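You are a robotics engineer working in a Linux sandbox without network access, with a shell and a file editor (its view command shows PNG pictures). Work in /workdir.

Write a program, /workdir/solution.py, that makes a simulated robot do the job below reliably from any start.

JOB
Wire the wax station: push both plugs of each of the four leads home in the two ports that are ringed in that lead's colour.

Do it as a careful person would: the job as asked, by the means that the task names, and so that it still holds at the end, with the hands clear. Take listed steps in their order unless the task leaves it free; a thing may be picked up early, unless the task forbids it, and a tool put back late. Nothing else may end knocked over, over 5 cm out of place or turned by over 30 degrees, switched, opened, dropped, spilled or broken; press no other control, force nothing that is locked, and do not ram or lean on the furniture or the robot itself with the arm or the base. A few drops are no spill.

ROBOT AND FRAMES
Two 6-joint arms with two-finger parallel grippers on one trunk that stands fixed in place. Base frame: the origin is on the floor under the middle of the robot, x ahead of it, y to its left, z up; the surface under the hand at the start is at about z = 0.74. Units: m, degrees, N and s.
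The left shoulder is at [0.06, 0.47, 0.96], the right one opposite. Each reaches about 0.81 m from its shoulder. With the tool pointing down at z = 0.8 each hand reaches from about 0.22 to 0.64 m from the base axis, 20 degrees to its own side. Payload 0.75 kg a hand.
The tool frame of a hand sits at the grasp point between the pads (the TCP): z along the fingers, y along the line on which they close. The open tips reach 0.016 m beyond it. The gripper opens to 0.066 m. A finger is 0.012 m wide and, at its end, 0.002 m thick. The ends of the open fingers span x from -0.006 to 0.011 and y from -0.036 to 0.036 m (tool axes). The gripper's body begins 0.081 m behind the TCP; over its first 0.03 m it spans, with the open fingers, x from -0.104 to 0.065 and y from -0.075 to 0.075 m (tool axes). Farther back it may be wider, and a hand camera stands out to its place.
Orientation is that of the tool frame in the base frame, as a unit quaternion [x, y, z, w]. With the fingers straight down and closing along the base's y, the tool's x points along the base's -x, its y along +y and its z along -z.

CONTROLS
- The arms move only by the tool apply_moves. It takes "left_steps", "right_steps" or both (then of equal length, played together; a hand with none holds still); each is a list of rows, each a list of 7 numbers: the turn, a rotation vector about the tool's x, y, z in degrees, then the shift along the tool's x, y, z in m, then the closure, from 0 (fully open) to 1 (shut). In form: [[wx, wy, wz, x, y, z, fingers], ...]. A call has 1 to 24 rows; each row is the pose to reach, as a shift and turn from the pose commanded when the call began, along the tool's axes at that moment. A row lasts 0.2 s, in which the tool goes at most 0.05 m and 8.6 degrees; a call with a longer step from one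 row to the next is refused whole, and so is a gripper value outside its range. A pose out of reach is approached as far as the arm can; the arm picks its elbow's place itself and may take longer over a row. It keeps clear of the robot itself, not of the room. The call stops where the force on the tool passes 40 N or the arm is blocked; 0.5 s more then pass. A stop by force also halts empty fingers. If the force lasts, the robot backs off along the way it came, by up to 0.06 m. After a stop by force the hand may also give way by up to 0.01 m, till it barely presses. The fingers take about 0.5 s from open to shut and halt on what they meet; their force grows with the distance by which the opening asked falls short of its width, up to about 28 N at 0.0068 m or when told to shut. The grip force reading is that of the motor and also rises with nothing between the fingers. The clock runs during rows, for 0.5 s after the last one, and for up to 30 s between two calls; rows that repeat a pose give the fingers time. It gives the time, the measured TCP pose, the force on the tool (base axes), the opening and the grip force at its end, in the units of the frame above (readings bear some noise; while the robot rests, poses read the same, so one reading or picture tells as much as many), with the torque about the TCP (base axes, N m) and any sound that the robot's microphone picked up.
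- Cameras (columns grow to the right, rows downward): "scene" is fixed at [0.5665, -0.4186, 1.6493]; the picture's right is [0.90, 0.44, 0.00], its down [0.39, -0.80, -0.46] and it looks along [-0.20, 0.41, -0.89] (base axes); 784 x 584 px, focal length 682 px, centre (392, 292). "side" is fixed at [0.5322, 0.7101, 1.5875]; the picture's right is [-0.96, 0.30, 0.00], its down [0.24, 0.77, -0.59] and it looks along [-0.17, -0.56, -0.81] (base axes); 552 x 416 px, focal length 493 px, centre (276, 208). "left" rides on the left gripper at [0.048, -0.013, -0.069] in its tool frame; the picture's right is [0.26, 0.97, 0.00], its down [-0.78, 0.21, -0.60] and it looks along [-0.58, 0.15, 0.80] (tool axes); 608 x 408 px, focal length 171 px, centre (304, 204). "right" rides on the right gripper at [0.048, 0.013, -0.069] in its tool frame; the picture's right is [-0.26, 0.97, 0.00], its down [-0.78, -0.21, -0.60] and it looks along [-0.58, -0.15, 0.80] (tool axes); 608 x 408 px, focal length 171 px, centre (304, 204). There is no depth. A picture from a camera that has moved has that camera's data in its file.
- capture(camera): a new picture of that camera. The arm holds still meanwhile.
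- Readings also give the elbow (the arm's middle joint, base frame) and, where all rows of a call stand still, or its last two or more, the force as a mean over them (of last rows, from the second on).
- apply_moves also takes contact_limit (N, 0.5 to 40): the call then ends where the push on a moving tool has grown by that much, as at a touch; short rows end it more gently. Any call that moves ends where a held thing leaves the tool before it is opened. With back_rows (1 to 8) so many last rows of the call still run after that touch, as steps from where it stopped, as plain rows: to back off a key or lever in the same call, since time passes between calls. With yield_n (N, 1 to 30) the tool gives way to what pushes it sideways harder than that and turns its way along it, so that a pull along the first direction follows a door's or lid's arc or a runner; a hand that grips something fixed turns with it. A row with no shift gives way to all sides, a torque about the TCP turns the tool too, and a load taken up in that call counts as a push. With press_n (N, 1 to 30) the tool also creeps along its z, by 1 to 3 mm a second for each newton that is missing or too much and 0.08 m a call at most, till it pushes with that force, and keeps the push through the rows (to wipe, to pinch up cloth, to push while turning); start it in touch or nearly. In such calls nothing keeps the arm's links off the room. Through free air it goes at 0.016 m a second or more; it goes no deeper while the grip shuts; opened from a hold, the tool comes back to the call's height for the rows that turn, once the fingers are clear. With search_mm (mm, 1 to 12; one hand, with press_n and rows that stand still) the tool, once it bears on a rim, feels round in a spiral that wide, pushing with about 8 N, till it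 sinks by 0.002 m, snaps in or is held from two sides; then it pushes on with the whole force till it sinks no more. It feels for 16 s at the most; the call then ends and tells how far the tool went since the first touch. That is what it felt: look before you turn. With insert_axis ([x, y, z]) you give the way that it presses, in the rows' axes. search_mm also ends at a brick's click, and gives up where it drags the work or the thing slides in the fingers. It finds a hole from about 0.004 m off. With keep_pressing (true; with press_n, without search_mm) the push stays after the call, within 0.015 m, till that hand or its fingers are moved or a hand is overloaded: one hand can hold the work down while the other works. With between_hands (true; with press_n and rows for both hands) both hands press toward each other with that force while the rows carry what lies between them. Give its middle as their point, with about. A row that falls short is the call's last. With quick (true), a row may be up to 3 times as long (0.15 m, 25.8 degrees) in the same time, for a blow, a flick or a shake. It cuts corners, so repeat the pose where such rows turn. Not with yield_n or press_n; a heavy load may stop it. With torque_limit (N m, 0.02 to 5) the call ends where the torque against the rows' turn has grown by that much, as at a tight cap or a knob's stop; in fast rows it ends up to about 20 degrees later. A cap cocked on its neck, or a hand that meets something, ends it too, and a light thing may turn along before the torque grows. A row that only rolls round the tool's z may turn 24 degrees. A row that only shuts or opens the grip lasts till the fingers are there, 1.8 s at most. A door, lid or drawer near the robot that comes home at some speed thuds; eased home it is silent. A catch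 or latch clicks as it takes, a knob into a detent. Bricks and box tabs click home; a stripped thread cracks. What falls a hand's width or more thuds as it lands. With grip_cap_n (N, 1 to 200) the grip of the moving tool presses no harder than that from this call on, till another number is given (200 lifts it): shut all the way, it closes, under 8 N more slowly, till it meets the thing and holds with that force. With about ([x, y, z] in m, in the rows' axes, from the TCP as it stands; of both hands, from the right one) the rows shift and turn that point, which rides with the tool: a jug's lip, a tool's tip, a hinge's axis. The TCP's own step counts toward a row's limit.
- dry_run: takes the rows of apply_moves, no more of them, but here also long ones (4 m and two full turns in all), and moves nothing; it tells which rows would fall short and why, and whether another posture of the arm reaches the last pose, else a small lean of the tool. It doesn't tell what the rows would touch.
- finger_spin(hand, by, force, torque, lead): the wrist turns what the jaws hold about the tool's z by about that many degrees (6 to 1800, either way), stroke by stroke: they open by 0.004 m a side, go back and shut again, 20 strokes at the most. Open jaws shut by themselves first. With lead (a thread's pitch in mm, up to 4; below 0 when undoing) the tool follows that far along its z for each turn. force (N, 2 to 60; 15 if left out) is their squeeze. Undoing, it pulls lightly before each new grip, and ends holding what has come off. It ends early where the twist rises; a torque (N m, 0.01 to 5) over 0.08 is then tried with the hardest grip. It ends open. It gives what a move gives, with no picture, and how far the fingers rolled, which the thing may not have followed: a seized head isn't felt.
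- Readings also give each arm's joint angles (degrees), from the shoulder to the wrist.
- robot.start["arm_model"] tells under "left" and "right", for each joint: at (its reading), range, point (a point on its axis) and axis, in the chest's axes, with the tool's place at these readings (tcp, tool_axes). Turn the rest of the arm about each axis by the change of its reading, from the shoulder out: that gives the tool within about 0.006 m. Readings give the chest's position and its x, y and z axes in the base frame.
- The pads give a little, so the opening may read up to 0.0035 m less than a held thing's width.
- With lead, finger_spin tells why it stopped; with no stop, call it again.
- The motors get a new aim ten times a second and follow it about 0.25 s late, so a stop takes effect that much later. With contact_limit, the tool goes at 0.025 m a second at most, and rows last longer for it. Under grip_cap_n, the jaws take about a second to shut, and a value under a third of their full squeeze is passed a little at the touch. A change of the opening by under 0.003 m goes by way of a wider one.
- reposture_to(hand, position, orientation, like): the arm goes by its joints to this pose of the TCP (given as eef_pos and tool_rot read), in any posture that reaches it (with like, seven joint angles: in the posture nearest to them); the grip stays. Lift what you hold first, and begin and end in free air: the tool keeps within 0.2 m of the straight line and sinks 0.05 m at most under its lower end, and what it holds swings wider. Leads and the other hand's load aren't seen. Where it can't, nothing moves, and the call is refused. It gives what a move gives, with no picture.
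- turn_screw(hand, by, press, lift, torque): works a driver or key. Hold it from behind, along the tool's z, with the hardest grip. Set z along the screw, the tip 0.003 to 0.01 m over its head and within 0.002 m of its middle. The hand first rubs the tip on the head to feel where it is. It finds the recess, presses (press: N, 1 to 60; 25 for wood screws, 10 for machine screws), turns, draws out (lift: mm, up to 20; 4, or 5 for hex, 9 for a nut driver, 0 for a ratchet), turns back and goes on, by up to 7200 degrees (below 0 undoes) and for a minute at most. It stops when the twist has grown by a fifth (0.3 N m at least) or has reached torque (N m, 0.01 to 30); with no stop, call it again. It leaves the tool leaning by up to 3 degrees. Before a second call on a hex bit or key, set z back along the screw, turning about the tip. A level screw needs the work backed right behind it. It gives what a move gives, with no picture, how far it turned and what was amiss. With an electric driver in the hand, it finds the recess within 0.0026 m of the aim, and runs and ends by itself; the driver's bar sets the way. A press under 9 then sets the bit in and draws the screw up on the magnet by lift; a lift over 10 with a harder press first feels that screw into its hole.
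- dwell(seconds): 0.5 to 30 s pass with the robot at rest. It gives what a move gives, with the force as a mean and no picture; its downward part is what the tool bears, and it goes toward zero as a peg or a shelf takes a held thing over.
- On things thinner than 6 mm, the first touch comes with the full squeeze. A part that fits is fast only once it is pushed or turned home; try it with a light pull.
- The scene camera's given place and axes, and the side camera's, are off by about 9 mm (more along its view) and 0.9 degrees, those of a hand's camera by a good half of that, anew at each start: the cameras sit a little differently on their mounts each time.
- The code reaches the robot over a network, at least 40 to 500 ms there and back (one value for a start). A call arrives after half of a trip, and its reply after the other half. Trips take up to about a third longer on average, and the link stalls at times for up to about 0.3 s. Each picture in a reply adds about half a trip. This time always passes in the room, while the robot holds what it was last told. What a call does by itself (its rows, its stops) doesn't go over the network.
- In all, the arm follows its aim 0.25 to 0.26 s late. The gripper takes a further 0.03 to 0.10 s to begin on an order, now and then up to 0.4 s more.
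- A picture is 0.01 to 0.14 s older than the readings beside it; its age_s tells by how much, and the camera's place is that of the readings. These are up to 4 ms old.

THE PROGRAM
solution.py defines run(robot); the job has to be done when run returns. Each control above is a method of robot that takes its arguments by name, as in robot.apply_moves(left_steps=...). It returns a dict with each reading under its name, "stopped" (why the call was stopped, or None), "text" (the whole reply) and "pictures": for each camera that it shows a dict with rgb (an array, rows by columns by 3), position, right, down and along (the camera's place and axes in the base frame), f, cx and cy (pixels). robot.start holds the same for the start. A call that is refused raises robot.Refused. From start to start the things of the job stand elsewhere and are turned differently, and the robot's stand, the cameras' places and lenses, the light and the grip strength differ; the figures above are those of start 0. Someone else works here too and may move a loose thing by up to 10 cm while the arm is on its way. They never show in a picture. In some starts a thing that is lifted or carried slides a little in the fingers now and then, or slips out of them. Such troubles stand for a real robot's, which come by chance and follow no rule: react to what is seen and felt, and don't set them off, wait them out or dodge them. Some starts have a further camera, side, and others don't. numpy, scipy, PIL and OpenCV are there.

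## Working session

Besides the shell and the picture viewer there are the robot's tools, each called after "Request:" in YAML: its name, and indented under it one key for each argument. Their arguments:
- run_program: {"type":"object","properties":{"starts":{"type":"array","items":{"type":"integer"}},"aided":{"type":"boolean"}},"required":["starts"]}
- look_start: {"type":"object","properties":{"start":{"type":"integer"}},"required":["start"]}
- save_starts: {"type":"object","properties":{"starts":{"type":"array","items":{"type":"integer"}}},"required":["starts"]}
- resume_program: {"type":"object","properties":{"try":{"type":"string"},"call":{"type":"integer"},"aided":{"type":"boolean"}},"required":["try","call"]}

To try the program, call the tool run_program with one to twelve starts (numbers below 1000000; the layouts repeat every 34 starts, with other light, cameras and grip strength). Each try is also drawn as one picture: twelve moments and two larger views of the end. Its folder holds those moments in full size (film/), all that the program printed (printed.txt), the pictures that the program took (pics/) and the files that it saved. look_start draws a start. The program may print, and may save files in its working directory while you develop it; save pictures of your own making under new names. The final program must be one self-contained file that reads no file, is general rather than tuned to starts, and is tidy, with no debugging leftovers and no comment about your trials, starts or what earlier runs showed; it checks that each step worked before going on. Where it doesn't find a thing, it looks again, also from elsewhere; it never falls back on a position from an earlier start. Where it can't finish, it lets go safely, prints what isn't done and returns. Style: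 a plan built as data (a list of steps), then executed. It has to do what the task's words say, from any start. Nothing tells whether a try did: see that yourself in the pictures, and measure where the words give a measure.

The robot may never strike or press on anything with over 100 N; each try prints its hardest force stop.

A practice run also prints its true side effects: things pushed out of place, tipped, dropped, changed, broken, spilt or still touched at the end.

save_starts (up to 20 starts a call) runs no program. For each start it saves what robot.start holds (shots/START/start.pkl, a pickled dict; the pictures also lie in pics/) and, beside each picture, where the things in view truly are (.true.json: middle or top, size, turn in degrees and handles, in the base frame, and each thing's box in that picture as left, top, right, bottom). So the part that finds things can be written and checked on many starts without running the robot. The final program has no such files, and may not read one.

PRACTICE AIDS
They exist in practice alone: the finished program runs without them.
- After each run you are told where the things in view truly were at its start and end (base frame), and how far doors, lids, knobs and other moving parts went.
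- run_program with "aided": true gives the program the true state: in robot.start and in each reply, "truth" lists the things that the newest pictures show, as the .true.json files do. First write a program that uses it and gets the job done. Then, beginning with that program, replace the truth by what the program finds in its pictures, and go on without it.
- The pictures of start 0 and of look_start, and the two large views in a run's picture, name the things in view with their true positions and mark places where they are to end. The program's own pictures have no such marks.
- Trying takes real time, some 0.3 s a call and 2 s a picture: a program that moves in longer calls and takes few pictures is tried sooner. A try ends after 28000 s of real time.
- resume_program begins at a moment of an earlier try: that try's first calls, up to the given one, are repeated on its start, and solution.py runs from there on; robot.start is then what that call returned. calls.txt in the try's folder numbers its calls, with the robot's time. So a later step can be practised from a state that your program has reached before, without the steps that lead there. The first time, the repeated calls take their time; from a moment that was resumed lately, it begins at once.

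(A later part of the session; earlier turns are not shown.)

View /workdir/dev/a.png

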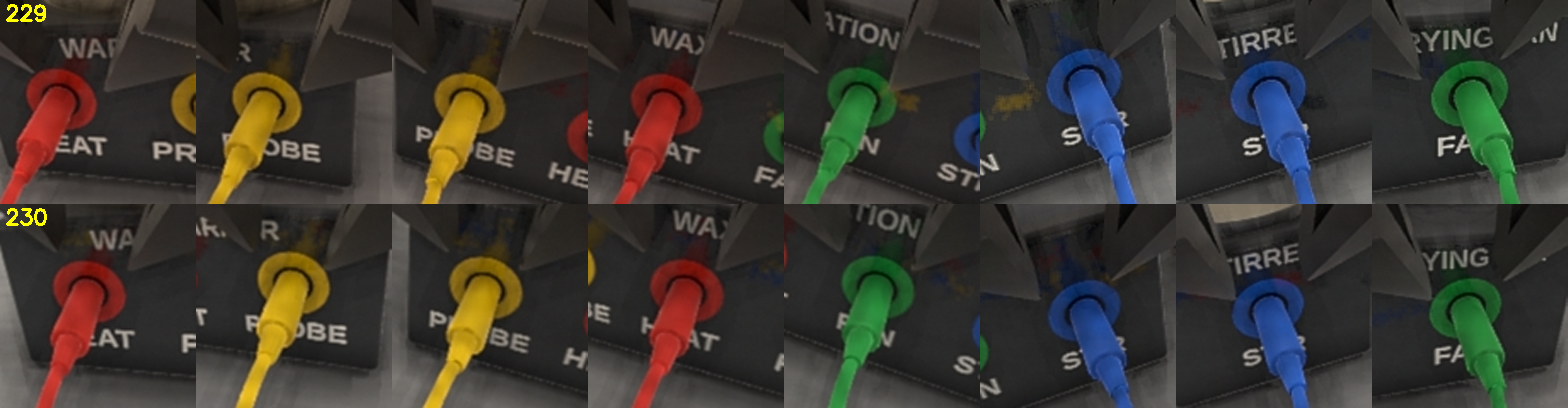

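```bash
cd /workdir && cat src/10_geometry.py src/20_arm.py
```

```text
"""Wires the wax station: puts both plugs of each lead into the two ports ringed in its colour.

The hand cameras first survey the ports; the rings serve as the target on which both arms and both
cameras are calibrated.  Then, plug by plug, the table is scanned, a list of steps is planned, and
the steps are carried out and checked.  Lengths are in metres, angles in radians.
"""
import itertools
from collections import Counter
from dataclasses import dataclass, field, replace

import cv2
import numpy as np
from scipy import ndimage
from scipy.optimize import least_squares
from scipy.spatial.transform import Rotation

X, Y, Z = np.eye(3)
DEG = np.pi / 180

# The arms: +1 stands for the left one, -1 for the right one.
NAMES = {1: "left", -1: "right"}
UPPER_ARM, FOREARM, HAND = np.array([0.05955, 0.0, 0.3]), 0.3, 0.1997
JOINT_MIN = np.array([-170, -98, 20, -120, 10, -171]) * DEG
JOINT_MAX = np.array([170, 66, 170, 120, 120, 171]) * DEG
JOINT_PLAY = np.array([0.37, 0.76, 0.6, 0.35, 0.3, 0.45]) * DEG
JOINT_STIFFNESS = np.array([85, 220, 240, 60, 130, 30.0])
SAFE_LAG = 6.8 * DEG
FULL_GAP, OPEN_GAP, EMPTY_GAP = 0.066, 0.024, 0.003

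# The things of the job.
HUES = {"red": (-14, 16), "yellow": (38, 64), "green": (112, 155), "blue": (210, 232)}
TINTS = {"red": (1, -0.5, -0.5), "yellow": (0.5, 0.5, -1), "green": (-0.5, 1, -0.5), "blue": (-1, 0, 1)}
RING_RADII = np.array([0.0089, 0.0147])
PORT_HEIGHT = 0.0455
PLUG_RADIUS, PLUG_HALF, BOOT_LENGTH, LEAD_LENGTH = 0.0064, 0.01375, 0.010, 0.5
PINS = {"red": 0.009, "yellow": 0.0127, "green": 0.009, "blue": 0.009}


class Setback(Exception):
    """A step did not turn out as planned."""


class Snag(Setback):
    """The held plug cannot be brought where it is to go, as when its lead has caught on another."""


# ---------------------------------------------------------------- geometry

def norm(v):
    return np.linalg.norm(v, axis=-1)


def unit(v):
    return v / np.maximum(norm(v), 1e-12)[..., None]


def lattice(*values):
    """All combinations of the values, one to a row."""
    return np.array(list(itertools.product(*values)))


def rot(vector):
    """Rotation matrices of rotation vectors."""
    angle = norm(vector)[..., None, None] / np.pi
    skew = np.cross(np.eye(3), vector[..., None, :])
    return np.eye(3) + np.sinc(angle) * skew + 0.5 * np.sinc(angle / 2) ** 2 * skew @ skew


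def about(axis, angle):
    return rot(np.asarray(angle, float)[..., None] * axis)


def apply(matrix, vector):
    return np.einsum("...ij,...j->...i", matrix, vector)


def transposed(matrix):
    return np.swapaxes(matrix, -1, -2)


def heading(axis):
    return np.arctan2(axis[..., 1], axis[..., 0])


def frame_along(axis):
    """Level axes with x heading like the given one."""
    return about(Z, heading(axis))


def attitude(yaw, tilt, roll=0.0):
    """Tool axes with the fingers down, tilted forward along the heading and rolled about it."""
    return about(Z, yaw) @ about(X, roll) @ about(Y, np.pi - np.asarray(tilt))


def shoulder(side):
    return np.array([0.06, 0.47 * side, 0.96])


def forward(side, joints):
    """Position and axes of the tool at these joint angles."""
    q = np.moveaxis(joints, -1, 0)
    upper = about(Z, q[0]) @ about(Y, q[1])
    fore = upper @ about(Y, q[2])
    tool = fore @ about(Z, q[3]) @ about(Y, q[4]) @ about(Z, q[5])
    return shoulder(side) + upper @ UPPER_ARM + FOREARM * fore[..., 2] + HAND * tool[..., 2], tool


def inverse(side, position, axes):
    """Joint angles for a tool pose; NaN where it is out of reach."""
    wrist = position - HAND * axes[..., 2] - shoulder(side)
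    upper, crank = norm(UPPER_ARM), np.arctan2(UPPER_ARM[0], UPPER_ARM[2])
    cosine = (norm(wrist) ** 2 - upper ** 2 - FOREARM ** 2) / (2 * upper * FOREARM)
    bend = np.arccos(np.where(abs(cosine) <= 1, cosine, np.nan))
    waist = np.arctan2(wrist[..., 1], wrist[..., 0])
    lean = (np.arctan2(norm(wrist[..., :2]), wrist[..., 2])
            - np.arctan2(FOREARM * np.sin(bend), upper + FOREARM * np.cos(bend)))
    m = transposed(about(Z, waist) @ about(Y, lean + bend)) @ axes
    return np.stack([waist, lean - crank, bend + crank, np.arctan2(m[..., 1, 2], m[..., 0, 2]),
                     np.arccos(np.clip(m[..., 2, 2], -1, 1)), np.arctan2(m[..., 2, 1], -m[..., 2, 0])], axis=-1)


def joint_margin(joints):
    """Least distance of any joint from the ends of its working range; negative if out of reach."""
    return np.nan_to_num(np.minimum(joints - JOINT_MIN, JOINT_MAX - joints).min(axis=-1), nan=-1.0)


def camera_mount(side):
    """Position and axes (right, down, along) of a hand's camera in the tool frame."""
    along = unit(np.array([-0.577, 0.1528 * side, 0.8023]))
    right = unit(np.cross(along, Z))
    return np.array([0.0478, -0.0127 * side, -0.0695]), np.c_[right, np.cross(along, right), along]


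def camera_pose(side, joints, errors):
    """True camera pose, given six joint offsets and six errors of the mount."""
    position, axes = forward(side, joints + errors[:6])
    place, turn = camera_mount(side)
    return position + axes @ (place + errors[6:9]), axes @ rot(errors[9:]) @ turn


def finger_points(gap, side):
    """Points along the edges of one finger, in the tool frame."""
    sections = np.array([[0.016, -0.003, 0.0085, 0.0, 0.002], [0.0, -0.009, 0.0136, 0.0017, 0.009],
                         [-0.02, -0.0166, 0.02, 0.0038, 0.02], [-0.045, -0.026, 0.028, 0.0064, 0.027],
                         [-0.08, -0.02, 0.02, 0.01, 0.027]])
    levels = np.array([16, 8, 0, -10, -20, -32, -45, -57, -68, -80]) / 1000
    z, front, back, inner, outer = (np.interp(-levels, -sections[:, 0], column) for column in sections.T)
    return np.vstack([np.c_[x, side * (gap / 2 + y), z] for x in (front, back) for y in (inner, outer)])


def block_points(*spans):
    """Points along the edges of a block."""
    grid = lattice(*(np.linspace(a, b, int((b - a) / 0.025) + 2) for a, b in spans))
    return grid[np.isclose(grid[..., None], spans).any(axis=-1).sum(axis=-1) >= 2]


PALM = np.vstack([block_points((-0.035, 0.025), (-0.076, 0.076), (-0.098, -0.078)),
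                  block_points((0.04, 0.065), (-0.026, 0.026), (-0.092, -0.068)),
                  block_points((-0.105, -0.055), (-0.032, 0.032), (-0.135, -0.095)),
                  block_points((-0.035, 0.02), (-0.03, 0.03), (-0.2, -0.13))])


def hand_points(gap):
    return np.vstack([finger_points(gap, 1), finger_points(gap, -1), PALM])


# ---------------------------------------------------------------- the arms

def strides(side, joints):
    """Size of each step of a joint path, as a share of what one row may cover."""
    positions, axes = forward(side, joints)
    turns = Rotation.from_matrix(transposed(axes[:-1]) @ axes[1:]).magnitude()
    return np.maximum(norm(np.diff(positions, axis=0)) / 0.05, turns / (8.6 * DEG)) + 1e-9


def resample(path, way, marks):
    return np.array([np.interp(marks, way, column) for column in path.T]).T


class Arm:
    """One arm, with its calibration and a model of its soft joints.

    Friction makes each joint trail its command by its play, against the sense of its last motion.
    What is left over is learned as the sag.
    """

    def __init__(self, robot, side):
        self.robot, self.side, self.name = robot, side, NAMES[side]
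        self.errors = np.zeros(12)
        self.sense, self.sag = np.zeros(6), np.zeros(6)
        self.closure, self.hold, self.heard = 0.0, None, ""
        self.read(robot.start)
        self.aim = self.joints

    def read(self, reply):
        axes = Rotation.from_quat(reply[f"{self.name}_tool_rot"]).as_matrix()
        self.joints = inverse(self.side, np.array(reply[f"{self.name}_eef_pos"]), axes)
        self.gap = reply[f"{self.name}_finger_gap"]
        self.heard += str(reply.get("heard") or "")

    def pose(self, joints=None):
        """True tool pose at these joint readings, or at the present ones."""
        return forward(self.side, (self.joints if joints is None else joints) + self.errors[:6])

    def solve(self, position, axes):
        """Joint readings at which the tool truly has this pose."""
        return inverse(self.side, position, axes) - self.errors[:6]

    def held(self):
        """The plug in the fingers, which has to be there still."""
        if self.gap < EMPTY_GAP:
            raise Setback("the plug slipped out")
        return self.hold.moved(*self.pose())

    def look(self):
        reply = self.robot.capture(camera=self.name)
        self.heard += str(reply.get("heard") or "")
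        view = View(self, reply["pictures"][self.name])
        self.joints = view.joints
        return view

    def send(self, aims, gap=None, may_stop=False, **options):
        """Commands these joint angles in turn, while the fingers go to the gap."""
        if not np.isfinite(aims).all():
            raise Setback(f"out of the {self.name} arm's reach")
        closure = self.closure if gap is None else 1 - gap / FULL_GAP
        path = np.vstack([self.aim, aims])
        way = np.r_[0, np.cumsum(np.ceil(strides(self.side, path) / 0.95))]
        path = resample(path, way, np.arange(1, way[-1] + 1))
        closures = np.interp(np.arange(1, len(path) + 1), [0, max(len(path) - 2, 1)], [self.closure, closure])
        for first in range(0, len(path), 24):
            part = slice(first, first + 24)
            origin, start = forward(self.side, self.aim)
            positions, axes = forward(self.side, path[part])
            turns = Rotation.from_matrix(start.T @ axes).as_rotvec(degrees=True)
            rows = np.c_[turns, (positions - origin) @ start, closures[part]]
            reply = self.robot.apply_moves(**{f"{self.name}_steps": rows.tolist()}, **options)
            self.read(reply)
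            self.aim, self.closure = path[part][-1], closures[part][-1]
            if reply["stopped"]:
                self.aim, self.sag = self.joints, np.zeros(6)
                if may_stop:
                    return
                raise (Setback if self.hold is None else Snag)(f"the {self.name} arm {reply['stopped']}")

    def follow(self, path, gap=None, pace=0.85, free=True, **options):
        """Moves along a joint path, leading each joint by its play. In free air it learns the sag."""
        path = np.vstack([self.joints, path])
        if not np.isfinite(path).all():
            raise Setback(f"out of the {self.name} arm's reach")
        way = np.r_[0, np.cumsum(strides(self.side, path))]
        speeds = np.r_[0.5, np.ones(max(int(way[-1] / pace - 0.7), 0)), 0.7, 0.35, 0.15, 0]
        aims, anchor = [], self.joints
        for joints in resample(path, way, way[-1] * np.cumsum(speeds) / speeds.sum()):
            moved = abs(joints - anchor) > 0.1 * DEG
            self.sense = np.where(moved, np.sign(joints - anchor), self.sense)
            anchor = np.where(moved, joints, anchor)
            aims.append(joints + self.sense * JOINT_PLAY + self.sag)
        self.send(aims, gap, **options)
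        if free:
            self.sag = self.sag + 0.6 * (path[-1] - self.joints)

    def rise(self, height, drift=0.0):
        """Moves up in the plane between the fingers, so that they pass what lies between them."""
        position, axes = self.pose()
        offset = height * unit(Z - axes[2, 1] * axes[:, 1]) + drift
        self.follow(self.solve(position + np.linspace(0, 1, 6)[1:, None] * offset, axes), pace=0.3, free=False)

    def senses(self, position, axes, onward):
        return np.sign(self.solve(position + 0.01 * onward, axes) - self.solve(position, axes))

    def settle(self, position, axes, onward, within):
        """Comes to rest at a nearby pose, every joint already leaning the way the tool goes next."""
        goal, sense = self.solve(position, axes), self.senses(position, axes, onward)
        run_up = np.array([-0.5, -0.5, -0.3, -0.12, 0, 0, 0])[:, None] * DEG
        lean = np.array([-1, -1, 1, 1, 1, 1, 1])[:, None] * JOINT_PLAY
        for _ in range(3):
            aims = goal + sense * (run_up + lean) + self.sag
            self.send(np.vstack([(self.aim + aims[0]) / 2, aims]))
            self.sense, self.sag = sense, self.sag + 0.8 * (goal - self.joints)
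            if norm(np.cross(position - self.pose()[0], onward)) < within:
                return

    def advance(self, position, axes, onward, force=0.0, rows=2):
        """Goes on to a pose and pushes there along onward, without drifting sideways; a stop ends the push.

        A hard push eases off within its call: with a joint far behind its command, the robot could find
        the arm blocked between two calls and drop the command untold.
        """
        goal = self.solve(position, axes)
        lever = (self.pose(goal + 1e-6 * np.eye(6))[0] - position) / 1e-6
        self.sense = self.senses(position, axes, onward)
        play = self.sense * JOINT_PLAY * (0.7 if force else 1)
        aim = goal + self.sag + play + force * lever @ onward / JOINT_STIFFNESS
        aims = [*np.linspace(self.aim, aim, rows + 1)[1:], aim]
        lag = abs(aim - self.joints).max()
        if force and lag > SAFE_LAG:
            aims += [aim, aim, self.joints + (aim - self.joints) * SAFE_LAG / lag]
        self.send(aims, may_stop=force > 0)

    def creep(self, position, axes, onward):
        """Takes a short step through free air, and learns from how it ends."""
        self.advance(position, axes, onward)
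        self.sag = self.sag + 0.5 * (self.solve(position, axes) - self.joints)

    def relax(self):
        self.send(np.tile(self.joints + self.sag, (2, 1)))

    def grip(self, gap):
        self.send(np.tile(self.aim, (3, 1)), gap)
```

```bash
cd /workdir && cat src/30_vision.py
```

```text
# ---------------------------------------------------------------- seeing

def sample(image, pixels):
    return ndimage.map_coordinates(image, [pixels[..., 1], pixels[..., 0]], order=1, mode="nearest")


class View:
    """A hand camera's picture, with the joint angles at which it was taken."""

    def __init__(self, arm, picture):
        self.arm, self.gap = arm, arm.gap
        self.rgb = picture["rgb"].astype(np.float32) / 255
        self.focal, self.middle = picture["f"], np.array([picture["cx"], picture["cy"]]) - 0.5
        place, turn = camera_mount(arm.side)
        axes = np.c_[picture["right"], picture["down"], picture["along"]] @ turn.T
        self.joints = inverse(arm.side, np.array(picture["position"]) - axes @ place, axes)
        hue, saturation, value = cv2.split(cv2.cvtColor(self.rgb, cv2.COLOR_RGB2HSV))
        hue = (hue + 60) % 360 - 60
        vivid = (saturation > 0.42) & (saturation * value > 0.12)
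        self.masks = {colour: vivid & (hue > low) & (hue < high) for colour, (low, high) in HUES.items()}
        self.locate()

    def locate(self):
        self.position, self.axes = camera_pose(self.arm.side, self.joints, self.arm.errors)

    def signal(self, colour, gamma=2.2):
        return self.rgb ** gamma @ np.float32(TINTS[colour])

    def body(self, colour, clear):
        """Where a thing of this colour may be: where it shows, and less surely behind fingers and leads."""
        return np.float32(np.maximum(self.masks[colour], 0.6 * np.max([1 - clear, *self.masks.values()], axis=0)))

    def project(self, points):
        local = (points - self.position) @ self.axes
        return self.middle + self.focal * local[..., :2] / np.maximum(local[..., 2:], 1e-3)

    def clear(self, fingers=(1, -1), plugs=(), margin=2):
        """Mask of the part of the picture that these fingers and plugs do not hide."""
        position, axes = self.arm.pose(self.joints)
        mask = np.zeros(self.rgb.shape[:2], np.uint8)
        mask[1:-1, 1:-1] = 1
        solids = [position + finger_points(self.gap, side) @ axes.T for side in fingers]
        solids += [points for points in (plug.points(PLUG_WHOLE) for plug in plugs)
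                   if ((points - self.position) @ self.axes[:, 2]).min() > 0.01]
        for points in solids:
            cv2.fillConvexPoly(mask, cv2.convexHull(np.int32(np.round(self.project(points)))), 0)
        return cv2.erode(mask, np.ones((2 * margin + 1,) * 2, np.uint8))

    def local_rays(self, pixels):
        flat = (pixels - self.middle) / self.focal
        return np.concatenate([flat, np.ones_like(flat[..., :1])], axis=-1)


def ellipse_through(points):
    """Middle and the matrix that maps the unit circle onto the ellipse."""
    middle, size, angle = cv2.fitEllipse(np.float32(points))
    return np.array(middle), about(Z, angle * DEG)[:2, :2] * np.array(size) / 2


def circle(count):
    angles = np.arange(count) * 2 * np.pi / count
    return np.c_[np.cos(angles), np.sin(angles)]


def ring_edges(signal, contour):
    """Sub-pixel points on the inner and outer edge of a whole ring, or None if it is no ring."""
    middle, shape = ellipse_through(contour)
    if not 4 < min(norm(shape.T)) <= max(norm(shape.T)) < 65:
        return None
    spokes, scale = circle(24) @ shape.T, np.linspace(0.25, 1.4, 47)
    profile = sample(signal, middle + spokes[:, None] * scale[:, None])
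    profile -= np.median(profile[:, (scale > 0.72) & (scale < 0.9)].max(axis=1)) / 2
    on, rows = profile > 0, np.arange(len(spokes))
    if on[:, 0].any() or on[:, -1].any() or not on.any(axis=1).all():
        return None
    first, last = on.argmax(axis=1), len(scale) - 1 - on[:, ::-1].argmax(axis=1)
    inner, outer = (scale[k] + (scale[k + step] - scale[k]) * profile[rows, k]
                    / (profile[rows, k] - profile[rows, k + step]) for k, step in ((first, -1), (last, 1)))
    edges = middle + spokes * np.array([inner, outer])[..., None]
    middle, shape = ellipse_through(edges[1])
    rough = norm((edges[1] - middle) @ np.linalg.pinv(shape).T).std()
    ratio = inner / outer
    return edges[:, ::2] if rough < 0.025 and 0.4 < np.median(ratio) < 0.7 and ratio.std() < 0.07 else None


@dataclass(eq=False)
class Sighting:
    """A ring in one picture: rays to its inner and outer edge, in the camera's axes."""
    side: int
    joints: np.ndarray
    focal: float
    colour: str
    rays: np.ndarray

    def place(self, errors):
        """Where the ring is, going by its apparent size."""
        rim = unit(self.rays[1])
        distance = 2 * RING_RADII[1] / norm(rim - np.roll(rim, len(rim) // 2, axis=0)).max()
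        position, axes = camera_pose(self.side, self.joints, errors)
        return position + distance * axes @ unit(rim.mean(axis=0))


def find_rings(view):
    for colour, mask in view.masks.items():
        signal = view.signal(colour)
        contours, tree = cv2.findContours(np.uint8(mask), cv2.RETR_CCOMP, cv2.CHAIN_APPROX_NONE)
        for k, contour in enumerate(contours):
            has_hole = tree[0, k, 2] >= 0 and tree[0, k, 3] < 0
            edges = ring_edges(signal, contour) if has_hole and len(contour) >= 24 else None
            if edges is not None:
                yield Sighting(view.arm.side, view.joints, view.focal, colour, view.local_rays(edges))


@dataclass(eq=False)
class Port:
    """A port. Its state is "empty", "loose" or "home" as last seen, or calls for an inspection:
    at once if it is "unsure", at the end if it is "pushed"."""
    colour: str
    position: np.ndarray
    axis: np.ndarray = field(default_factory=X.copy)
    sightings: list = field(default_factory=list)
    state: str = "empty"
    snapped: bool = False

    @property
    def filled(self):
        return self.state != "empty"

    def plug(self, depth=0.0):
        """A plug in line with the port, its front at this depth behind the face."""
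        return Plug(self.colour, self.position + (depth - PLUG_HALF) * self.axis, frame_along(self.axis))

    def gauge(self, plug):
        """How deep a plug's front is behind the face, and its offset from the port's axis."""
        offset = plug.centre + PLUG_HALF * plug.axes[:, 0] - self.position
        return offset @ self.axis, offset - offset @ self.axis * self.axis


class Row:
    """The row of ports, and the calibration of the arms on their rings."""

    def __init__(self, arms):
        self.arms, self.ports, self.strays = arms, [], []
        self.table, self.inward, self.blur = 0.74, X, 0.2

    def note(self, view):
        self.strays += find_rings(view)

    def discover(self):
        """Takes the two best attested places of each colour as its ports; tells if all are found."""
        ports = []
        for colour in HUES:
            places = np.array([s.place(self.arms[s.side].errors) for s in self.strays if s.colour == colour])
            places = places.reshape(-1, 3)
            places = places[abs(places[:, 2] - self.table - PORT_HEIGHT) < 0.05]
            for _ in range(2):
                near = norm(places[:, None] - places) < 0.05
                if near.sum(axis=1).max(initial=0) < 2:
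                    return False
                ports.append(Port(colour, np.median(places[near[near.sum(axis=1).argmax()]], axis=0)))
                places = places[norm(places - ports[-1].position) > 0.08]
        self.ports = sorted(ports, key=lambda port: -port.position[1])
        return True

    def free(self, colour):
        return [port for port in self.ports if port.colour == colour and not port.filled]

    def seated(self, colour):
        return [port.plug() for port in self.ports if port.colour == colour and port.filled]

    def distance(self, plug):
        """How far a plug is in front of the ports."""
        return (self.ports[0].position - plug.centre) @ self.inward

    def aside(self, position):
        """How far a place is to the left of the middle of the row."""
        return position[..., 1] - (self.ports[0].position[1] + self.ports[-1].position[1]) / 2

    def outer(self, ports):
        return max(ports, key=lambda port: abs(self.aside(port.position)))

    def calibrate(self, reach=0.02):
        """Fits the ports' places and the arms' errors to the edges of all rings seen."""
        for sighting in list(self.strays):
            place = sighting.place(self.arms[sighting.side].errors)
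            for port in self.ports:
                if port.colour == sighting.colour and not port.filled and norm(port.position - place) < reach:
                    port.sightings.append(sighting)
                    self.strays.remove(sighting)
                    break
        owner, seen = zip(*[(k, s) for k, port in enumerate(self.ports) for s in port.sightings])
        owner, count = np.array(owner), len(self.ports)
        sides, joints, focal, rays = (np.array([getattr(s, name) for s in seen])
                                      for name in ("side", "joints", "focal", "rays"))
        spread = np.r_[np.array([1, 1.5, 1.5, 3, 3, 3]) * DEG, [0.004] * 3, [0.5 * DEG] * 3]

        def unpack(x):
            return dict(zip(self.arms, x[:24].reshape(2, 12))), x[24:-1].reshape(count, 4), x[-1]

        def row_yaw(places):
            return -np.arctan(np.polyfit(places[:, 1], places[:, 0], 1)[0])

        def misfit(x):
            errors, places, blur = unpack(x)
            origin, world = np.zeros((len(seen), 3)), np.zeros_like(rays)
            for side in self.arms:
                own = sides == side
                origin[own], axes = camera_pose(side, joints[own], errors[side])
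                world[own] = rays[own] @ transposed(axes)[:, None]
            normal = about(Z, places[owner, 3])[:, None, None, :, 0]
            centre = (places[owner, :3] - origin)[:, None, None]
            facing = (world * normal).sum(axis=-1)
            depth = (centre * normal).sum(axis=-1) / facing
            hits = world * depth[..., None] - centre
            radial = unit(hits - hits.mean(axis=2, keepdims=True))
            scale = focal[:, None, None] / depth * facing / norm(np.cross(np.cross(normal, radial), world))
            pixels = ((hits * radial).sum(axis=-1) - RING_RADII[:, None]) * abs(scale) + np.array([[blur], [-blur]])
            return np.r_[(pixels / (1 + (pixels / 0.8) ** 2) ** 0.25).ravel(), x[:24] / np.tile(spread, 2),
                         np.diff(places[:, 2]) / 0.0004, (places[:, 3] - row_yaw(places)) / DEG, blur / 0.3]

        start = np.r_[np.ravel([arm.errors for arm in self.arms.values()]),
                      np.ravel([[*port.position, heading(port.axis)] for port in self.ports]), self.blur]
        errors, places, self.blur = unpack(least_squares(misfit, start, x_scale="jac", ftol=1e-5, max_nfev=25).x)
        for side, arm in self.arms.items():
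            arm.errors = errors[side]
        for port, place in zip(self.ports, places):
            port.position, port.axis = place[:3], about(Z, place[3])[:, 0]
        self.table, self.inward = places[:, 2].mean() - PORT_HEIGHT, about(Z, row_yaw(places))[:, 0]


def barrel(*sections):
    """Points on circles round the x axis, each given by its place on the axis and its radius."""
    return np.vstack([np.c_[np.full(32, place), radius * circle(32)] for place, radius in sections])


PLUG_BODY = barrel((-PLUG_HALF, PLUG_RADIUS), (PLUG_HALF, PLUG_RADIUS))
PLUG_BOOT = barrel((-PLUG_HALF, 0.0045), (-PLUG_HALF - BOOT_LENGTH, 0.003))
PLUG_WHOLE = np.vstack([PLUG_BODY, PLUG_BOOT, barrel((PLUG_HALF + 0.014, 0.002))])


def outline(solid, pixels, count):
    """Evenly spaced points of a convex solid on its outline in a picture, with the outward normals."""
    corner = cv2.convexHull(np.float32(pixels), returnPoints=False)[:, 0]
    following = np.roll(corner, -1)
    sides = pixels[following] - pixels[corner]
    way = np.r_[0, np.cumsum(norm(sides))]
    edge, share = np.divmod(np.interp(np.arange(count) * way[-1] / count, way, np.arange(len(way))), 1)
    edge = edge.astype(int)
    points = solid[corner[edge]] + share[:, None] * (solid[following[edge]] - solid[corner[edge]])
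    return points, unit(sides[edge][:, ::-1] * [1, -1])


def depth_inside(corners, pixels):
    """How far pixels lie inside the convex hull of corners; negative outside."""
    hull = cv2.convexHull(np.float32(corners))
    return np.array([cv2.pointPolygonTest(hull, (float(u), float(v)), True) for u, v in pixels])


def trace(signal, pixels, normals, reach):
    """How far along each normal the signal falls most steeply, and by how much."""
    steps = np.arange(-reach - 2, reach + 2.1, 0.25)
    profile = sample(signal, pixels[:, None] + normals[:, None] * steps[:, None])
    fall = -ndimage.gaussian_filter1d(profile, 2.5, axis=1, order=1, mode="nearest") * 10
    beyond = np.roll(profile, -8, axis=1).clip(0)
    score = (fall - beyond) * (1 - 0.4 * (steps / reach) ** 2)
    peak = (fall >= np.roll(fall, 1, axis=1)) & (fall >= np.roll(fall, -1, axis=1)) & (abs(steps) <= reach)
    best = np.where(peak, score, -9).argmax(axis=1).clip(1, len(steps) - 2)
    rows = np.arange(len(pixels))
    before, top, after = (fall[rows, best + k] for k in (-1, 0, 1))
    offset = steps[best] + 0.125 * np.clip((after - before) / np.maximum(2 * top - before - after, 1e-6), -1, 1)
    return offset, np.where(peak[rows, best], top - beyond[rows, best], 0)


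def robust_step(x, slope, miss, trust, reach):
    """Gauss-Newton step on edge distances in pixels, for unknowns with a standard normal prior."""
    weight = trust / (1 + (miss / (0.3 * reach)) ** 2) ** 2
    return x + np.linalg.solve(slope * weight @ slope.T + np.eye(len(x)), slope * weight @ miss - x)


@dataclass(eq=False)
class Plug:
    """The middle of a plug's body, and its axes with x towards the pin."""
    colour: str
    centre: np.ndarray
    axes: np.ndarray
    fresh: bool = True

    def moved(self, position, axes):
        return Plug(self.colour, position + axes @ self.centre, axes @ self.axes)

    def seen_from(self, position, axes):
        return self.moved(-axes.T @ position, axes.T)

    def points(self, solid):
        return self.centre + solid @ self.axes.T

    def resembles(self, other):
        return self.colour == other.colour and norm(self.centre[:2] - other.centre[:2]) < 0.025


def fit_plug(view, guess, spread, clear, starts=((0, 0, 0, 0, 0),), reaches=(6, 4, 2.5, 2, 2)):
    """Fits a plug's outline to the clear part of a picture; gives it and the share of outline found.

    spread is the uncertainty of the guess: along its three axes, then in turn about its y and z.
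    starts are the departures from the guess, in the same terms, from which the fit is tried.
    """
    signal, spread = view.signal(guess.colour, gamma=1.4), np.array(spread)

    def place(x):
        return Plug(guess.colour, (x * spread)[:3], rot(np.r_[0, (x * spread)[3:]])).moved(guess.centre, guess.axes)

    def show(x, solid):
        return view.project(place(x).points(solid))

    def fit(x):
        for reach in reaches:
            body, boot = show(x, PLUG_BODY), show(x, PLUG_BOOT)
            (on_body, body_out), (on_boot, boot_out) = outline(PLUG_BODY, body, 64), outline(PLUG_BOOT, boot, 24)
            keep = np.r_[depth_inside(boot, show(x, on_body)) < -1.5,
                         (depth_inside(body, show(x, on_boot)) < -1.5) & (on_boot[:, 0] > PLUG_BOOT[-1, 0] + 0.001)]
            points, normals = np.r_[on_body, on_boot], np.r_[body_out, boot_out]
            keep &= sample(clear, show(x, points)) > 0
            if keep.sum() < 20:
                return -np.inf, 0.0, x
            points, normals = points[keep], normals[keep]
            offset, strength = trace(signal, show(x, points), normals, reach)
            edges, trust = show(x, points) + offset[:, None] * normals, np.clip(strength / 0.04 - 0.5, 0, 1)
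            for _ in range(3):
                pixels = show(x, points)
                miss = ((edges - pixels) * normals).sum(axis=1)
                slope = np.array([((show(x + 1e-3 * e, points) - pixels) * normals).sum(axis=1) for e in np.eye(5)])
                x = robust_step(x, slope * 1e3, miss, trust, reach)
        found = float(np.mean(trust * np.exp(-(miss / 1.2) ** 2)))
        return found - 0.004 * x @ x, found, x

    _, found, x = max((fit(np.array(start) / spread) for start in starts), key=lambda result: result[0])
    return place(x), found


def patch(along, across):
    """Points that fill a rectangle given in millimetres, on both sides of a plug's axis."""
    half = lattice(*(np.arange(a, b + 0.1, 1.5) for a, b in (along, across))) / 1000
    return np.r_[half, half * [1, -1]]


def colour_share(view, layer, plug, points):
    """Mean of a layer of the picture over points along and beside a plug's axis, as it faces the camera."""
    axis, ray = plug.axes[..., 0], unit(plug.centre - view.position)
    side = np.cross(axis, ray)
    cap = PLUG_RADIUS * abs((axis * ray).sum(axis=-1)) / np.maximum(norm(side), 0.3)
    along = points[:, 0] + cap[..., None] * np.clip(points[:, 0] / PLUG_HALF, -1, 1) * 0.75
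    offsets = along[..., None] * axis[..., None, :] + points[:, 1:] * unit(side)[..., None, :]
    return sample(layer, view.project(plug.centre[..., None, :] + offsets)).mean(axis=-1)


PLUG_FILL, BOOT_FILL = patch((-12, 12), (0.75, 5.25))[::2], patch((-22, -16), (1, 1))
PLUG_SURROUND = [(patch((-12, 12), (7.5, 9))[::2], 0.8), (patch((16, 19), (1.5, 4.5)), 0.4),
                 (patch((-20, -15.5), (5.5, 7)), 0.3)]
LYING_SPREAD = (0.004, 0.004, 0.0018, 0.06, 0.12)


def fill(view, plug, clear):
    """How much of a plug's body shows its colour; what is hidden counts in part."""
    return colour_share(view, view.body(plug.colour, clear), plug, PLUG_FILL)


def fit_raised_plug(view, guess, clear):
    """Like fit_plug, for a plug that may rest on other leads: it first tries poses far and wide."""
    own, body = cv2.blur(np.float32(view.masks[guess.colour]), (3, 3)), view.body(guess.colour, clear)
    random, size = np.random.default_rng(0), np.array([0.008, 0.008, 0.008, 0.3, 0.25])
    best, results = np.array([[0, 0, 0.008, 0, 0]]), []
    for count, shrink in ((3000, 1), (1500, 0.3), (1500, 0.12)):
        x = best[np.arange(count) % len(best)] + shrink * size * random.standard_normal((count, 5))
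        x[:, 2] = np.maximum(x[:, 2], PLUG_HALF * abs(x[:, 3]) - 0.001)
        plugs = Plug(guess.colour, guess.points(x[:, :3]), guess.axes @ rot(np.c_[np.zeros(count), x[:, 3:]]))
        score = colour_share(view, body, plugs, PLUG_FILL) + 0.2 * colour_share(view, body, plugs, BOOT_FILL)
        score -= sum(weight * colour_share(view, own, plugs, points) for points, weight in PLUG_SURROUND)
        order = np.argsort(-score)[:30]
        best = x[order]
    for k in order[::5]:
        start = Plug(guess.colour, plugs.centre[k], plugs.axes[k])
        results.append(fit_plug(view, start, (0.003, 0.003, 0.003, 0.12, 0.1), clear, reaches=(4, 2.5, 2)))
    return max(results, key=lambda result: result[1])


def fit_loose_plug(view, guess, clear, **options):
    """Fits a plug at the guessed height and, if that fits poorly, raised.

    Gives a list of the fits, each with how surely it shows a plug rather than a loop of lead.
    """
    def judged(plug, share):
        return plug, share * np.clip((fill(view, plug, clear) - 0.5) / 0.35, 0, 1)

    fits = [judged(*fit_plug(view, guess, LYING_SPREAD, clear, **options))]
    if fits[0][1] < 0.8 and max(fill(view, plug, clear) for plug in (guess, fits[0][0])) > 0.6:
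        plug, share = fit_raised_plug(view, guess, clear)
        fits.append(judged(plug, share - 0.08))
    return fits


def right_way_round(view, plug, clear):
    """The plug as it is, or end for end if its boot fits clearly better so."""
    (_, share), (turned, turned_share) = (
        fit_plug(view, replace(plug, axes=plug.axes @ about(Z, turn)), LYING_SPREAD, clear, reaches=(3, 2, 2))
        for turn in (0, np.pi))
    return turned if turned_share > share + 0.05 else plug


def ring_offset(view, port, clear):
    """How far a port truly lies from its reckoned place, within its face, from the arcs in view."""
    across = frame_along(port.axis)[:, 1:].T
    spokes = np.r_[circle(48), circle(48)] @ across
    radii, outward = np.repeat(RING_RADII, 48)[:, None], np.repeat([-1e-4, 1e-4], 48)[:, None]
    points = port.position + radii * spokes
    pixels = view.project(points)
    tangent = view.project(points + 1e-4 * np.cross(port.axis, spokes)) - pixels
    normals = unit(tangent[:, ::-1] * [1, -1])
    normals *= np.sign(((view.project(points + outward * spokes) - pixels) * normals).sum(axis=1))[:, None]
    offset, strength = trace(view.signal(port.colour), pixels, normals, 4)
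    trust = np.clip(strength / 0.02 - 0.5, 0, 1) * (sample(clear, pixels) > 0)
    slope = np.array([((view.project(points + 0.001 * way) - pixels) * normals).sum(axis=1) for way in across])
    x = np.zeros(2)
    for reach in (8, 5, 3, 2, 2):
        x = robust_step(x, slope, offset - x @ slope, trust, reach)
    return 0.001 * x @ across
```

```bash
cd /workdir && cat src/40_table.py src/50_planning.py
```

```text
# ---------------------------------------------------------------- the table

# Where a plug lying along x shows its colour from above, and where it does not.
PLUG_PATTERN = [(patch((-12, 12), (1.5, 4.5)), 1.0), (patch((-25, -16), (0.75, 0.75)), 0.35),
                (patch((17, 23), (1.5, 4.5)), -0.35), (patch((-12, 12), (10.5, 12)), -0.5),
                (patch((-23, -18.5), (6.5, 8)), -0.2)]


class Table:
    """What lies on the table: a map of the leads' colours from above, and the loose plugs."""
    CELL, CORNER, SHAPE = 0.0015, np.array([0.14, -0.81]), (380, 1080)

    def __init__(self, row):
        self.row, self.plugs, self.doubts = row, [], []
        self.cover = {colour: np.zeros(self.SHAPE, np.float32) for colour in HUES}

    def read(self, layer, places):
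        return sample(layer, ((places[..., :2] - self.CORNER) / self.CELL)[..., ::-1])

    def loose(self, colour):
        return [plug for plug in self.plugs if plug.colour == colour]

    def hidden_end(self, plug):
        """Where the other plug of a lead must lie if it is not to be seen: at the lead's farthest reach."""
        cells = self.CORNER + self.CELL * np.argwhere(self.cover[plug.colour] > 0.5)
        cells = np.r_[cells[cells[:, 0] < self.row.ports[0].position[0]], [plug.centre[:2]]]
        reach = norm(cells - plug.centre[:2])
        end = np.r_[cells[np.argmax(reach * (reach < LEAD_LENGTH + 0.02))], self.row.table + PLUG_RADIUS]
        return Plug(plug.colour, end, frame_along(end - plug.centre))

    def blocks(self):
        """The devices, seated plugs and the robot's stand, as (origin, axes, low corner, high corner)."""
        ports = self.row.ports
        blocks = [(np.zeros(3), np.eye(3), (-0.3, -0.8, 0.7), (0.175, 0.8, 0.833))]
        blocks += [(shoulder(side), np.eye(3), (-width, -width, -0.2), (width, width, top))
                   for side in NAMES for width, top in ((0.118, -0.105), (0.07, 0.08))]
        if not ports:
            return blocks + [(np.zeros(3), np.eye(3), (0.46, -0.8, 0.7), (0.8, 0.8, 0.92))]
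        for port in ports:
            place = port.position, frame_along(port.axis)
            blocks.append((*place, (0, -0.049, -0.1), (0.12, 0.049, 0.042)))
            if min(norm(port.position - end.position) for end in (ports[0], ports[-1])) < 0.08:
                blocks.append((*place, (0.014, -0.04, -0.1), (0.12, 0.04, 0.125)))
            if port.filled:
                blocks.append((*place, (-0.05, -0.008, -0.012), (0, 0.008, 0.008)))
        return blocks

    def clearance(self, points):
        """Least distance of each set of points from all that stands fixed, the table aside."""
        least = np.inf
        for origin, axes, low, high in self.blocks():
            local = (points - origin) @ axes
            beyond = np.maximum(low - local, local - high)
            least = np.minimum(least, (norm(beyond.clip(0)) + beyond.max(axis=-1).clip(max=0)).min(axis=-1))
        return least

    def study(self, view):
        """Brings the map and the list of loose plugs up to date where the picture shows the table."""
        level = self.row.table + PLUG_RADIUS
        cells = self.CORNER + self.CELL * np.moveaxis(np.indices(self.SHAPE), 0, -1)
        near = norm(cells - view.position[:2]) < 1.1 * (view.position[2] - level)
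        points = np.c_[cells[near], np.full(near.sum(), level)]
        clear = view.clear(plugs=[port.plug() for port in self.row.ports if port.filled])
        pixels = view.project(points)
        shown = (sample(clear, pixels) > 0) & (self.clearance(points[:, None]) > 0)
        seen = np.zeros(self.SHAPE, bool)
        seen[near] = shown
        for colour, mask in view.masks.items():
            self.cover[colour][seen] = sample(np.float32(mask), pixels[shown])
        found = [pair for colour in filter(self.row.free, HUES) for pair in self.find_plugs(view, clear, colour, seen)]
        kept = [plug for plug in self.plugs
                if not sample(clear, view.project(plug.points(PLUG_WHOLE))).all()
                or not self.read(np.float32(near), plug.points(PLUG_WHOLE)).all()]
        self.plugs = []
        for plug, _ in sorted(found + [(plug, 0.65) for plug in kept], key=lambda pair: -pair[1]):
            same = self.loose(plug.colour)
            apart = all(norm(other.centre - plug.centre) > (0.04 if plug in kept or other in kept else 0.012)
                        for other in same)
            if apart and len(same) < len(self.row.free(plug.colour)):
                self.plugs.append(plug)

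    def find_plugs(self, view, clear, colour, seen):
        """Plugs of one colour in the part of the map just seen, each with how sure it is."""
        own = self.cover[colour] * seen
        body = np.maximum(own, 0.7 * np.max(list(self.cover.values()), axis=0))
        thick = cv2.blur(own, (7, 7)) > 0.72
        labels, count = ndimage.label(thick)
        turns = about(Z, np.arange(36) * 10 * DEG)
        nudges = lattice(np.arange(-9, 10, 1.5), np.arange(-9, 10, 1.5)) / 1000
        for cell in ndimage.center_of_mass(thick, labels, range(1, count + 1)):
            middles = self.CORNER + self.CELL * np.array(cell) + nudges
            score = sum(weight * self.read(body if weight > 0 else own,
                                           middles[:, None, None] + points @ transposed(turns[:, :2, :2])).mean(axis=-1)
                        for points, weight in PLUG_PATTERN)
            where, turn = np.unravel_index(score.argmax(), score.shape)
            if score.max() > 0.85:
                guess = Plug(colour, np.r_[middles[where], self.row.table + PLUG_RADIUS], turns[turn])
                fits = fit_loose_plug(view, guess, clear, reaches=(3, 2, 2))
                plug, sureness = fits[0][0], max(sureness for _, sureness in fits)
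                if sureness > min(0.42 + 0.12 * sum(plug.resembles(doubt) for doubt in self.doubts), 0.7):
                    yield plug, sureness

    def crowding(self, plug, points, own_from=0.0):
        """Share of these points, in a plug's own axes, on which leads lie; its own only so far out."""
        turn = frame_along(plug.axes[..., 0])[..., :2, :2]
        places = plug.centre[..., None, :2] + points @ transposed(turn)
        layers = [self.read(layer, places) * ((abs(points[:, 1]) >= own_from) | (colour != plug.colour))
                  for colour, layer in self.cover.items()]
        return np.max(layers, axis=0).mean(axis=-1)


# ---------------------------------------------------------------- choosing grips, postures and routes

HOVER, ARRIVAL = 0.032, 0.03
SLACK_SPAN, TOW, FARTHEST_ASIDE, LOOP_DEPTH = 0.42, 0.14, 0.55, 0.24
ROLLS = np.arange(-40, 41, 5) * DEG
DETOUR = 1.5


@dataclass(eq=False)
class Grip:
    """A way of taking a plug: how it then lies in the tool frame, and how the hand comes down on it."""
    hold: Plug
    roll: float
    gap: float
    press: float
    footprint: np.ndarray
    firm: bool
    cost: float


def make_grip(firm, tilt, roll, along, gap, floor=0.0):
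    """Grip with the fingertips at floor over the table; given in degrees and millimetres.

    A negative tilt turns the hand round. Only a firm grip, which leans well forward, can seat a plug.
    """
    axes = attitude(np.pi * (tilt < 0), abs(tilt) * DEG)
    position = along / 1000 * X - axes @ [0.001, 0, 0.0125]
    fingers = np.vstack([finger_points(2 * PLUG_RADIUS, side) for side in (1, -1)])
    lowest = ((position + fingers @ axes.T) @ about(X, roll * DEG)[2]).min()
    position[2] += (floor / 1000 - PLUG_RADIUS - lowest) / np.cos(roll * DEG)
    middle = along - 0.12 * tilt
    cost = abs(roll) / 30 + abs(along) / 20 + (24 - gap) / 15 + floor / 10
    cost += (30 - tilt) / 25 if firm else DETOUR + 0.1 * (tilt < 0)
    return Grip(Plug("", np.zeros(3), np.eye(3)).seen_from(position, axes), roll * DEG, gap / 1000,
                0.0 if floor else 0.0025, patch((middle - 7.5, middle + 7.5), (0.75, 8 if floor else gap / 2 + 3.5)),
                firm, cost)


GRIPS = sorted((make_grip(*choice) for choice in itertools.chain(
    itertools.product([True], (30, 22), (0, 8, -8, 15, -15), (0, 3, -3), (24, 19)),
    itertools.product([False], (5, -5, 25, -25), (0, 12, -12, 24, -24), (0, 8, -8, -19), [19]),
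    itertools.product([False], (5, -5), [0], (0, 8, -8), [19], [4.5]))), key=lambda grip: grip.cost)
BEST_GRIP = GRIPS[0]


@dataclass(eq=False)
class Move:
    """Which arm takes a plug, and how. With a roll it seats the plug; without, it lays it down handier.

    If a tail is given, the move for the lead's other plug, it first tows that plug to a better place.
    """
    cost: float
    plug: Plug
    port: Port
    arm: Arm = None
    grip: Grip = None
    roll: float = None
    tail: "Move" = None
    stuck: bool = False

    @property
    def kind(self):
        return "lay" if self.roll is None else "seat"


def tool_pose(plug, hold, roll=0.0, height=0.0):
    """Pose of the tool that holds a level plug in its place, rolled about it and raised off it."""
    turn = frame_along(plug.axes[..., 0]) @ about(X, roll)
    axes = turn @ hold.axes.T
    return plug.centre + height * turn[..., 2] - axes @ hold.centre, axes


def strain(arm, *poses):
    """Cost of taking up these poses: nothing at ease, 1 at the ends of the joints' ranges."""
    margin = np.min([joint_margin(arm.solve(*pose)) for pose in poses], axis=0)
    return np.where(margin > 0, (1 - margin / (16 * DEG)).clip(0), np.inf)


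def posed(points, position, axes):
    return position[..., None, :] + points @ transposed(axes)


def squeeze(table, gap, *poses, ample=0.008):
    """Cost of the hand's nearness to fixed things in these poses."""
    room = np.min([table.clearance(posed(hand_points(gap), *pose)) for pose in poses], axis=0)
    return np.where(room > 0, (1 - room / ample).clip(0), np.inf)


def seating(table, arm, port, hold, rolls=ROLLS):
    """Cost and roll of the best way for an arm to seat a plug that it holds so."""
    poses = [tool_pose(port.plug(depth), hold, rolls, height) for depth, height in ((0, 0), (-ARRIVAL, 0), (0, HOVER))]
    costs = strain(arm, *poses) + squeeze(table, OPEN_GAP, *poses, ample=0.005) + 0.5 * (rolls / (40 * DEG)) ** 2
    return costs.min(), rolls[costs.argmin()]


def boxed_in(table, plug):
    """Whether a plug lies too near fixed things for a firm grip."""
    return squeeze(table, OPEN_GAP, tool_pose(plug, BEST_GRIP.hold, np.array([-15, 0, 15]) * DEG)).min() > 0.6


def overshoot(plug, port):
    """How far a plug has to be carried back along its own lead, which hooks all that lies across that part."""
    return np.maximum((plug.centre[..., 1] - port.position[1]) * plug.axes[..., 1, 0], 0)


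def hindrance(table, colour):
    """How much this lead, once wired, would be in the way of the plugs by which the other leads are first taken."""
    row, cost = table.row, 0
    high, low = (port.position[1] for port in row.ports if port.colour == colour)
    for other in HUES:
        if other != colour and table.loose(other) and row.free(other):
            port = row.outer(row.free(other))
            plug = max(table.loose(other), key=lambda plug: plug.centre[1] * row.aside(port.position))
            covered = low - 0.035 < plug.centre[1] < high + 0.035 and row.distance(plug) < LOOP_DEPTH
            cost += 4 * covered + 2 * (low < port.position[1] < high)
    return cost


def best_move(table, plug, port, past):
    """The cheapest way to get a plug into its port or on its way there; what past moves tried costs more."""
    grips = Counter(move.grip for move in past if move.plug.resembles(plug))
    kinds = Counter(move.kind for move in past if move.port is port)
    seats, best = {}, Move(np.inf, plug, port)
    for grip in GRIPS:
        if grip.cost >= best.cost:
            break
        poses = [tool_pose(plug, grip.hold, grip.roll, height) for height in (0, HOVER)]
        crowd = table.crowding(plug, grip.footprint, own_from=0.0095)
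        base = grip.cost + 0.7 * grips[grip] + min(25 * crowd, 1.5) + 5 * crowd
        if base < best.cost:
            base += 1.5 * squeeze(table, grip.gap, *poses)
        for arm in table.row.arms.values() if base < best.cost else ():
            cost, roll = base + strain(arm, *poses), None
            options = [(cost + DETOUR * grip.firm + 0.5 * kinds["lay"], None)]
            if grip.firm and cost < best.cost:
                key = arm, grip.hold.axes.tobytes()
                seats[key] = seats.get(key) or seating(table, arm, port, grip.hold)
                options.append((cost + seats[key][0] + 0.5 * kinds["seat"], seats[key][1]))
            cost, roll = min(options, key=lambda option: option[0])
            if cost < best.cost:
                best = Move(cost, plug, port, arm, grip, roll)
    return best


def best_spot(table, arm, port):
    """A free place to lay the held plug, from which it can be taken firmly and seated."""
    row, hold, now = table.row, arm.hold, arm.held()
    grid = lattice(np.arange(0.26, port.position[0] - 0.07, 0.02), np.arange(-0.5, 0.51, 0.02),
                   np.arange(-90, 91, 30) * DEG)
    spots = Plug(port.colour, np.c_[grid[:, :2], np.full(len(grid), row.table + PLUG_RADIUS)],
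                 about(Z, grid[:, 2]))
    laying, taking = ([tool_pose(spots, held, 0.0, height) for height in (0, HOVER)] for held in (hold, BEST_GRIP.hold))
    costs = strain(arm, *laying) + 3 * norm(spots.centre - now.centre) + 0.5 * norm(spots.axes[..., 0] - now.axes[:, 0])
    costs += np.min([seating(table, taker, port, BEST_GRIP.hold)[0] + strain(taker, *taking)
                     for taker in row.arms.values()], axis=0)
    costs += 20 * table.crowding(spots, patch((-30, 33), (0.75, 22))[::5])
    for other in row.seated(port.colour) + table.loose(port.colour):
        span, bend = norm(spots.centre - other.centre), norm(unit(spots.centre - other.centre) - spots.axes[..., 0])
        costs += 15 * (span + 0.1 * bend - SLACK_SPAN).clip(0) + 2 * (0.75 * SLACK_SPAN - span).clip(0) + 0.7 * bend
    for k in np.argsort(costs)[:np.isfinite(costs).sum()]:
        poses = [(positions[k], axes[k]) for positions, axes in laying + taking]
        if squeeze(table, OPEN_GAP, *poses, ample=0.012) == 0:
            return Plug(spots.colour, spots.centre[k], spots.axes[k])
    raise Setback("there is no free place to lay the plug")


def towed(table, tail, head):
    """Where a plug comes to lie when the other end of its lead is taken to this place."""
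    span = (head - tail.centre) * [1, 1, 0]
    drawn = np.maximum(norm(span) - LEAD_LENGTH + 2 * (head[..., 2] - table.row.table) ** 2, 0)[..., None]
    return Plug(tail.colour, tail.centre + drawn * unit(span), frame_along(np.where(drawn, -span, tail.axes[:, 0])))


def towing_pose(table, arm, tail):
    """Where to take the held plug, so that its lead draws the tail to a free place abreast of its port."""
    row, now = table.row, arm.held()
    grid = lattice(np.arange(0.26, tail.port.position[0] - 0.1, 0.03), np.arange(-0.7, 0.71, 0.02),
                   row.table + np.arange(0.07, 0.3, 0.04), np.arange(-90, 91, 45) * DEG)
    grid = grid[abs(row.aside(grid)) < FARTHEST_ASIDE]
    positions, axes = tool_pose(Plug(now.colour, grid[:, :3], about(Z, grid[:, 3])), arm.hold)
    ends = towed(table, tail.plug, grid[:, :3])
    drawn = norm(ends.centre - tail.plug.centre)
    costs = 30 * np.maximum(overshoot(ends, tail.port), TOW * tail.stuck - drawn) + 6 * drawn
    costs += 20 * (0.14 - row.distance(ends)).clip(0) + 20 * (0.28 - ends.centre[:, 0]).clip(0)
    costs += 15 * table.crowding(ends, patch((-45, 27), (0.75, 19))[::11], own_from=np.inf)
    costs += strain(arm, (positions, axes)) + 2 * norm(grid[:, :3] - now.centre) + 4 * grid[:, 2]
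    costs += 0.3 * abs(grid[:, 3] - heading(now.axes[:, 0]))
    return positions[costs.argmin()], axes[costs.argmin()]


def viewpoint(table, arm, target, distance):
    """Cost and pose of the best way for a hand's camera to look down on the target, past the fingers."""
    tilt, roll, farther = lattice(np.arange(-15, 36, 10) * DEG, np.arange(-40, 41, 10) * DEG, (0, 0.05, 0.1)).T
    axes, ray = attitude(0.0, tilt, roll), about(Y, -8 * DEG)[:, 2]
    positions = target - apply(axes, camera_mount(arm.side)[0] + (distance + farther[:, None]) * ray)
    costs = (strain(arm, (positions, axes)) + squeeze(table, OPEN_GAP, (positions, axes), ample=0.03) * 3
             + 5 * (1 + (axes @ ray)[:, 2]) + 4 * farther)
    return costs.min(), positions[costs.argmin()], axes[costs.argmin()]


def route(table, arm, goal, gap):
    """A joint path to the goal that arches over the leads and keeps the hand off all fixed things."""
    points = hand_points(gap) if arm.hold is None else np.r_[hand_points(gap), arm.hold.points(PLUG_WHOLE[::4])]
    phase = np.linspace(0, np.pi, 33)[:, None]
    share, arch = (1 - np.cos(phase)) / 2, np.sin(phase)
    swing = arm.joints + share * (goal - arm.joints)
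    curve, axes = arm.pose(swing)
    line = curve[0] + share * (curve[-1] - curve[0])
    best, best_slack = None, -0.008
    for (up, back), base, solved in itertools.product(
            ((0, 0), (0.02, 0), (0.04, 0), (0.06, 0.03), (0.1, 0), (0.1, 0.06), (0.16, 0.1)), (line, curve), (6, 3)):
        path = np.c_[arm.solve(base + arch * (up * Z - back * table.row.inward), axes)[:, :solved], swing[:, solved:]]
        margins = joint_margin(path)
        if margins.min() < min(margins[0], margins[-1], 0) - 3 * DEG or abs(np.diff(path, axis=0)).max() > 25 * DEG:
            continue
        positions, turns = arm.pose(path)
        hands = posed(points, positions, turns)
        room = np.array([table.clearance(hands), hands[..., 2].min(axis=-1) - table.row.table - 0.045])
        needed = np.minimum(*(room[:, [end]] + 0.35 * norm(positions - positions[end]) for end in (0, -1)))
        slack = (room - needed.clip(max=0.015)).min()
        if slack > -0.002:
            return path
        if slack > best_slack:
            best, best_slack = path, slack
    if best is None:
        raise Setback(f"the {arm.name} arm has no clear way")
    return best
```

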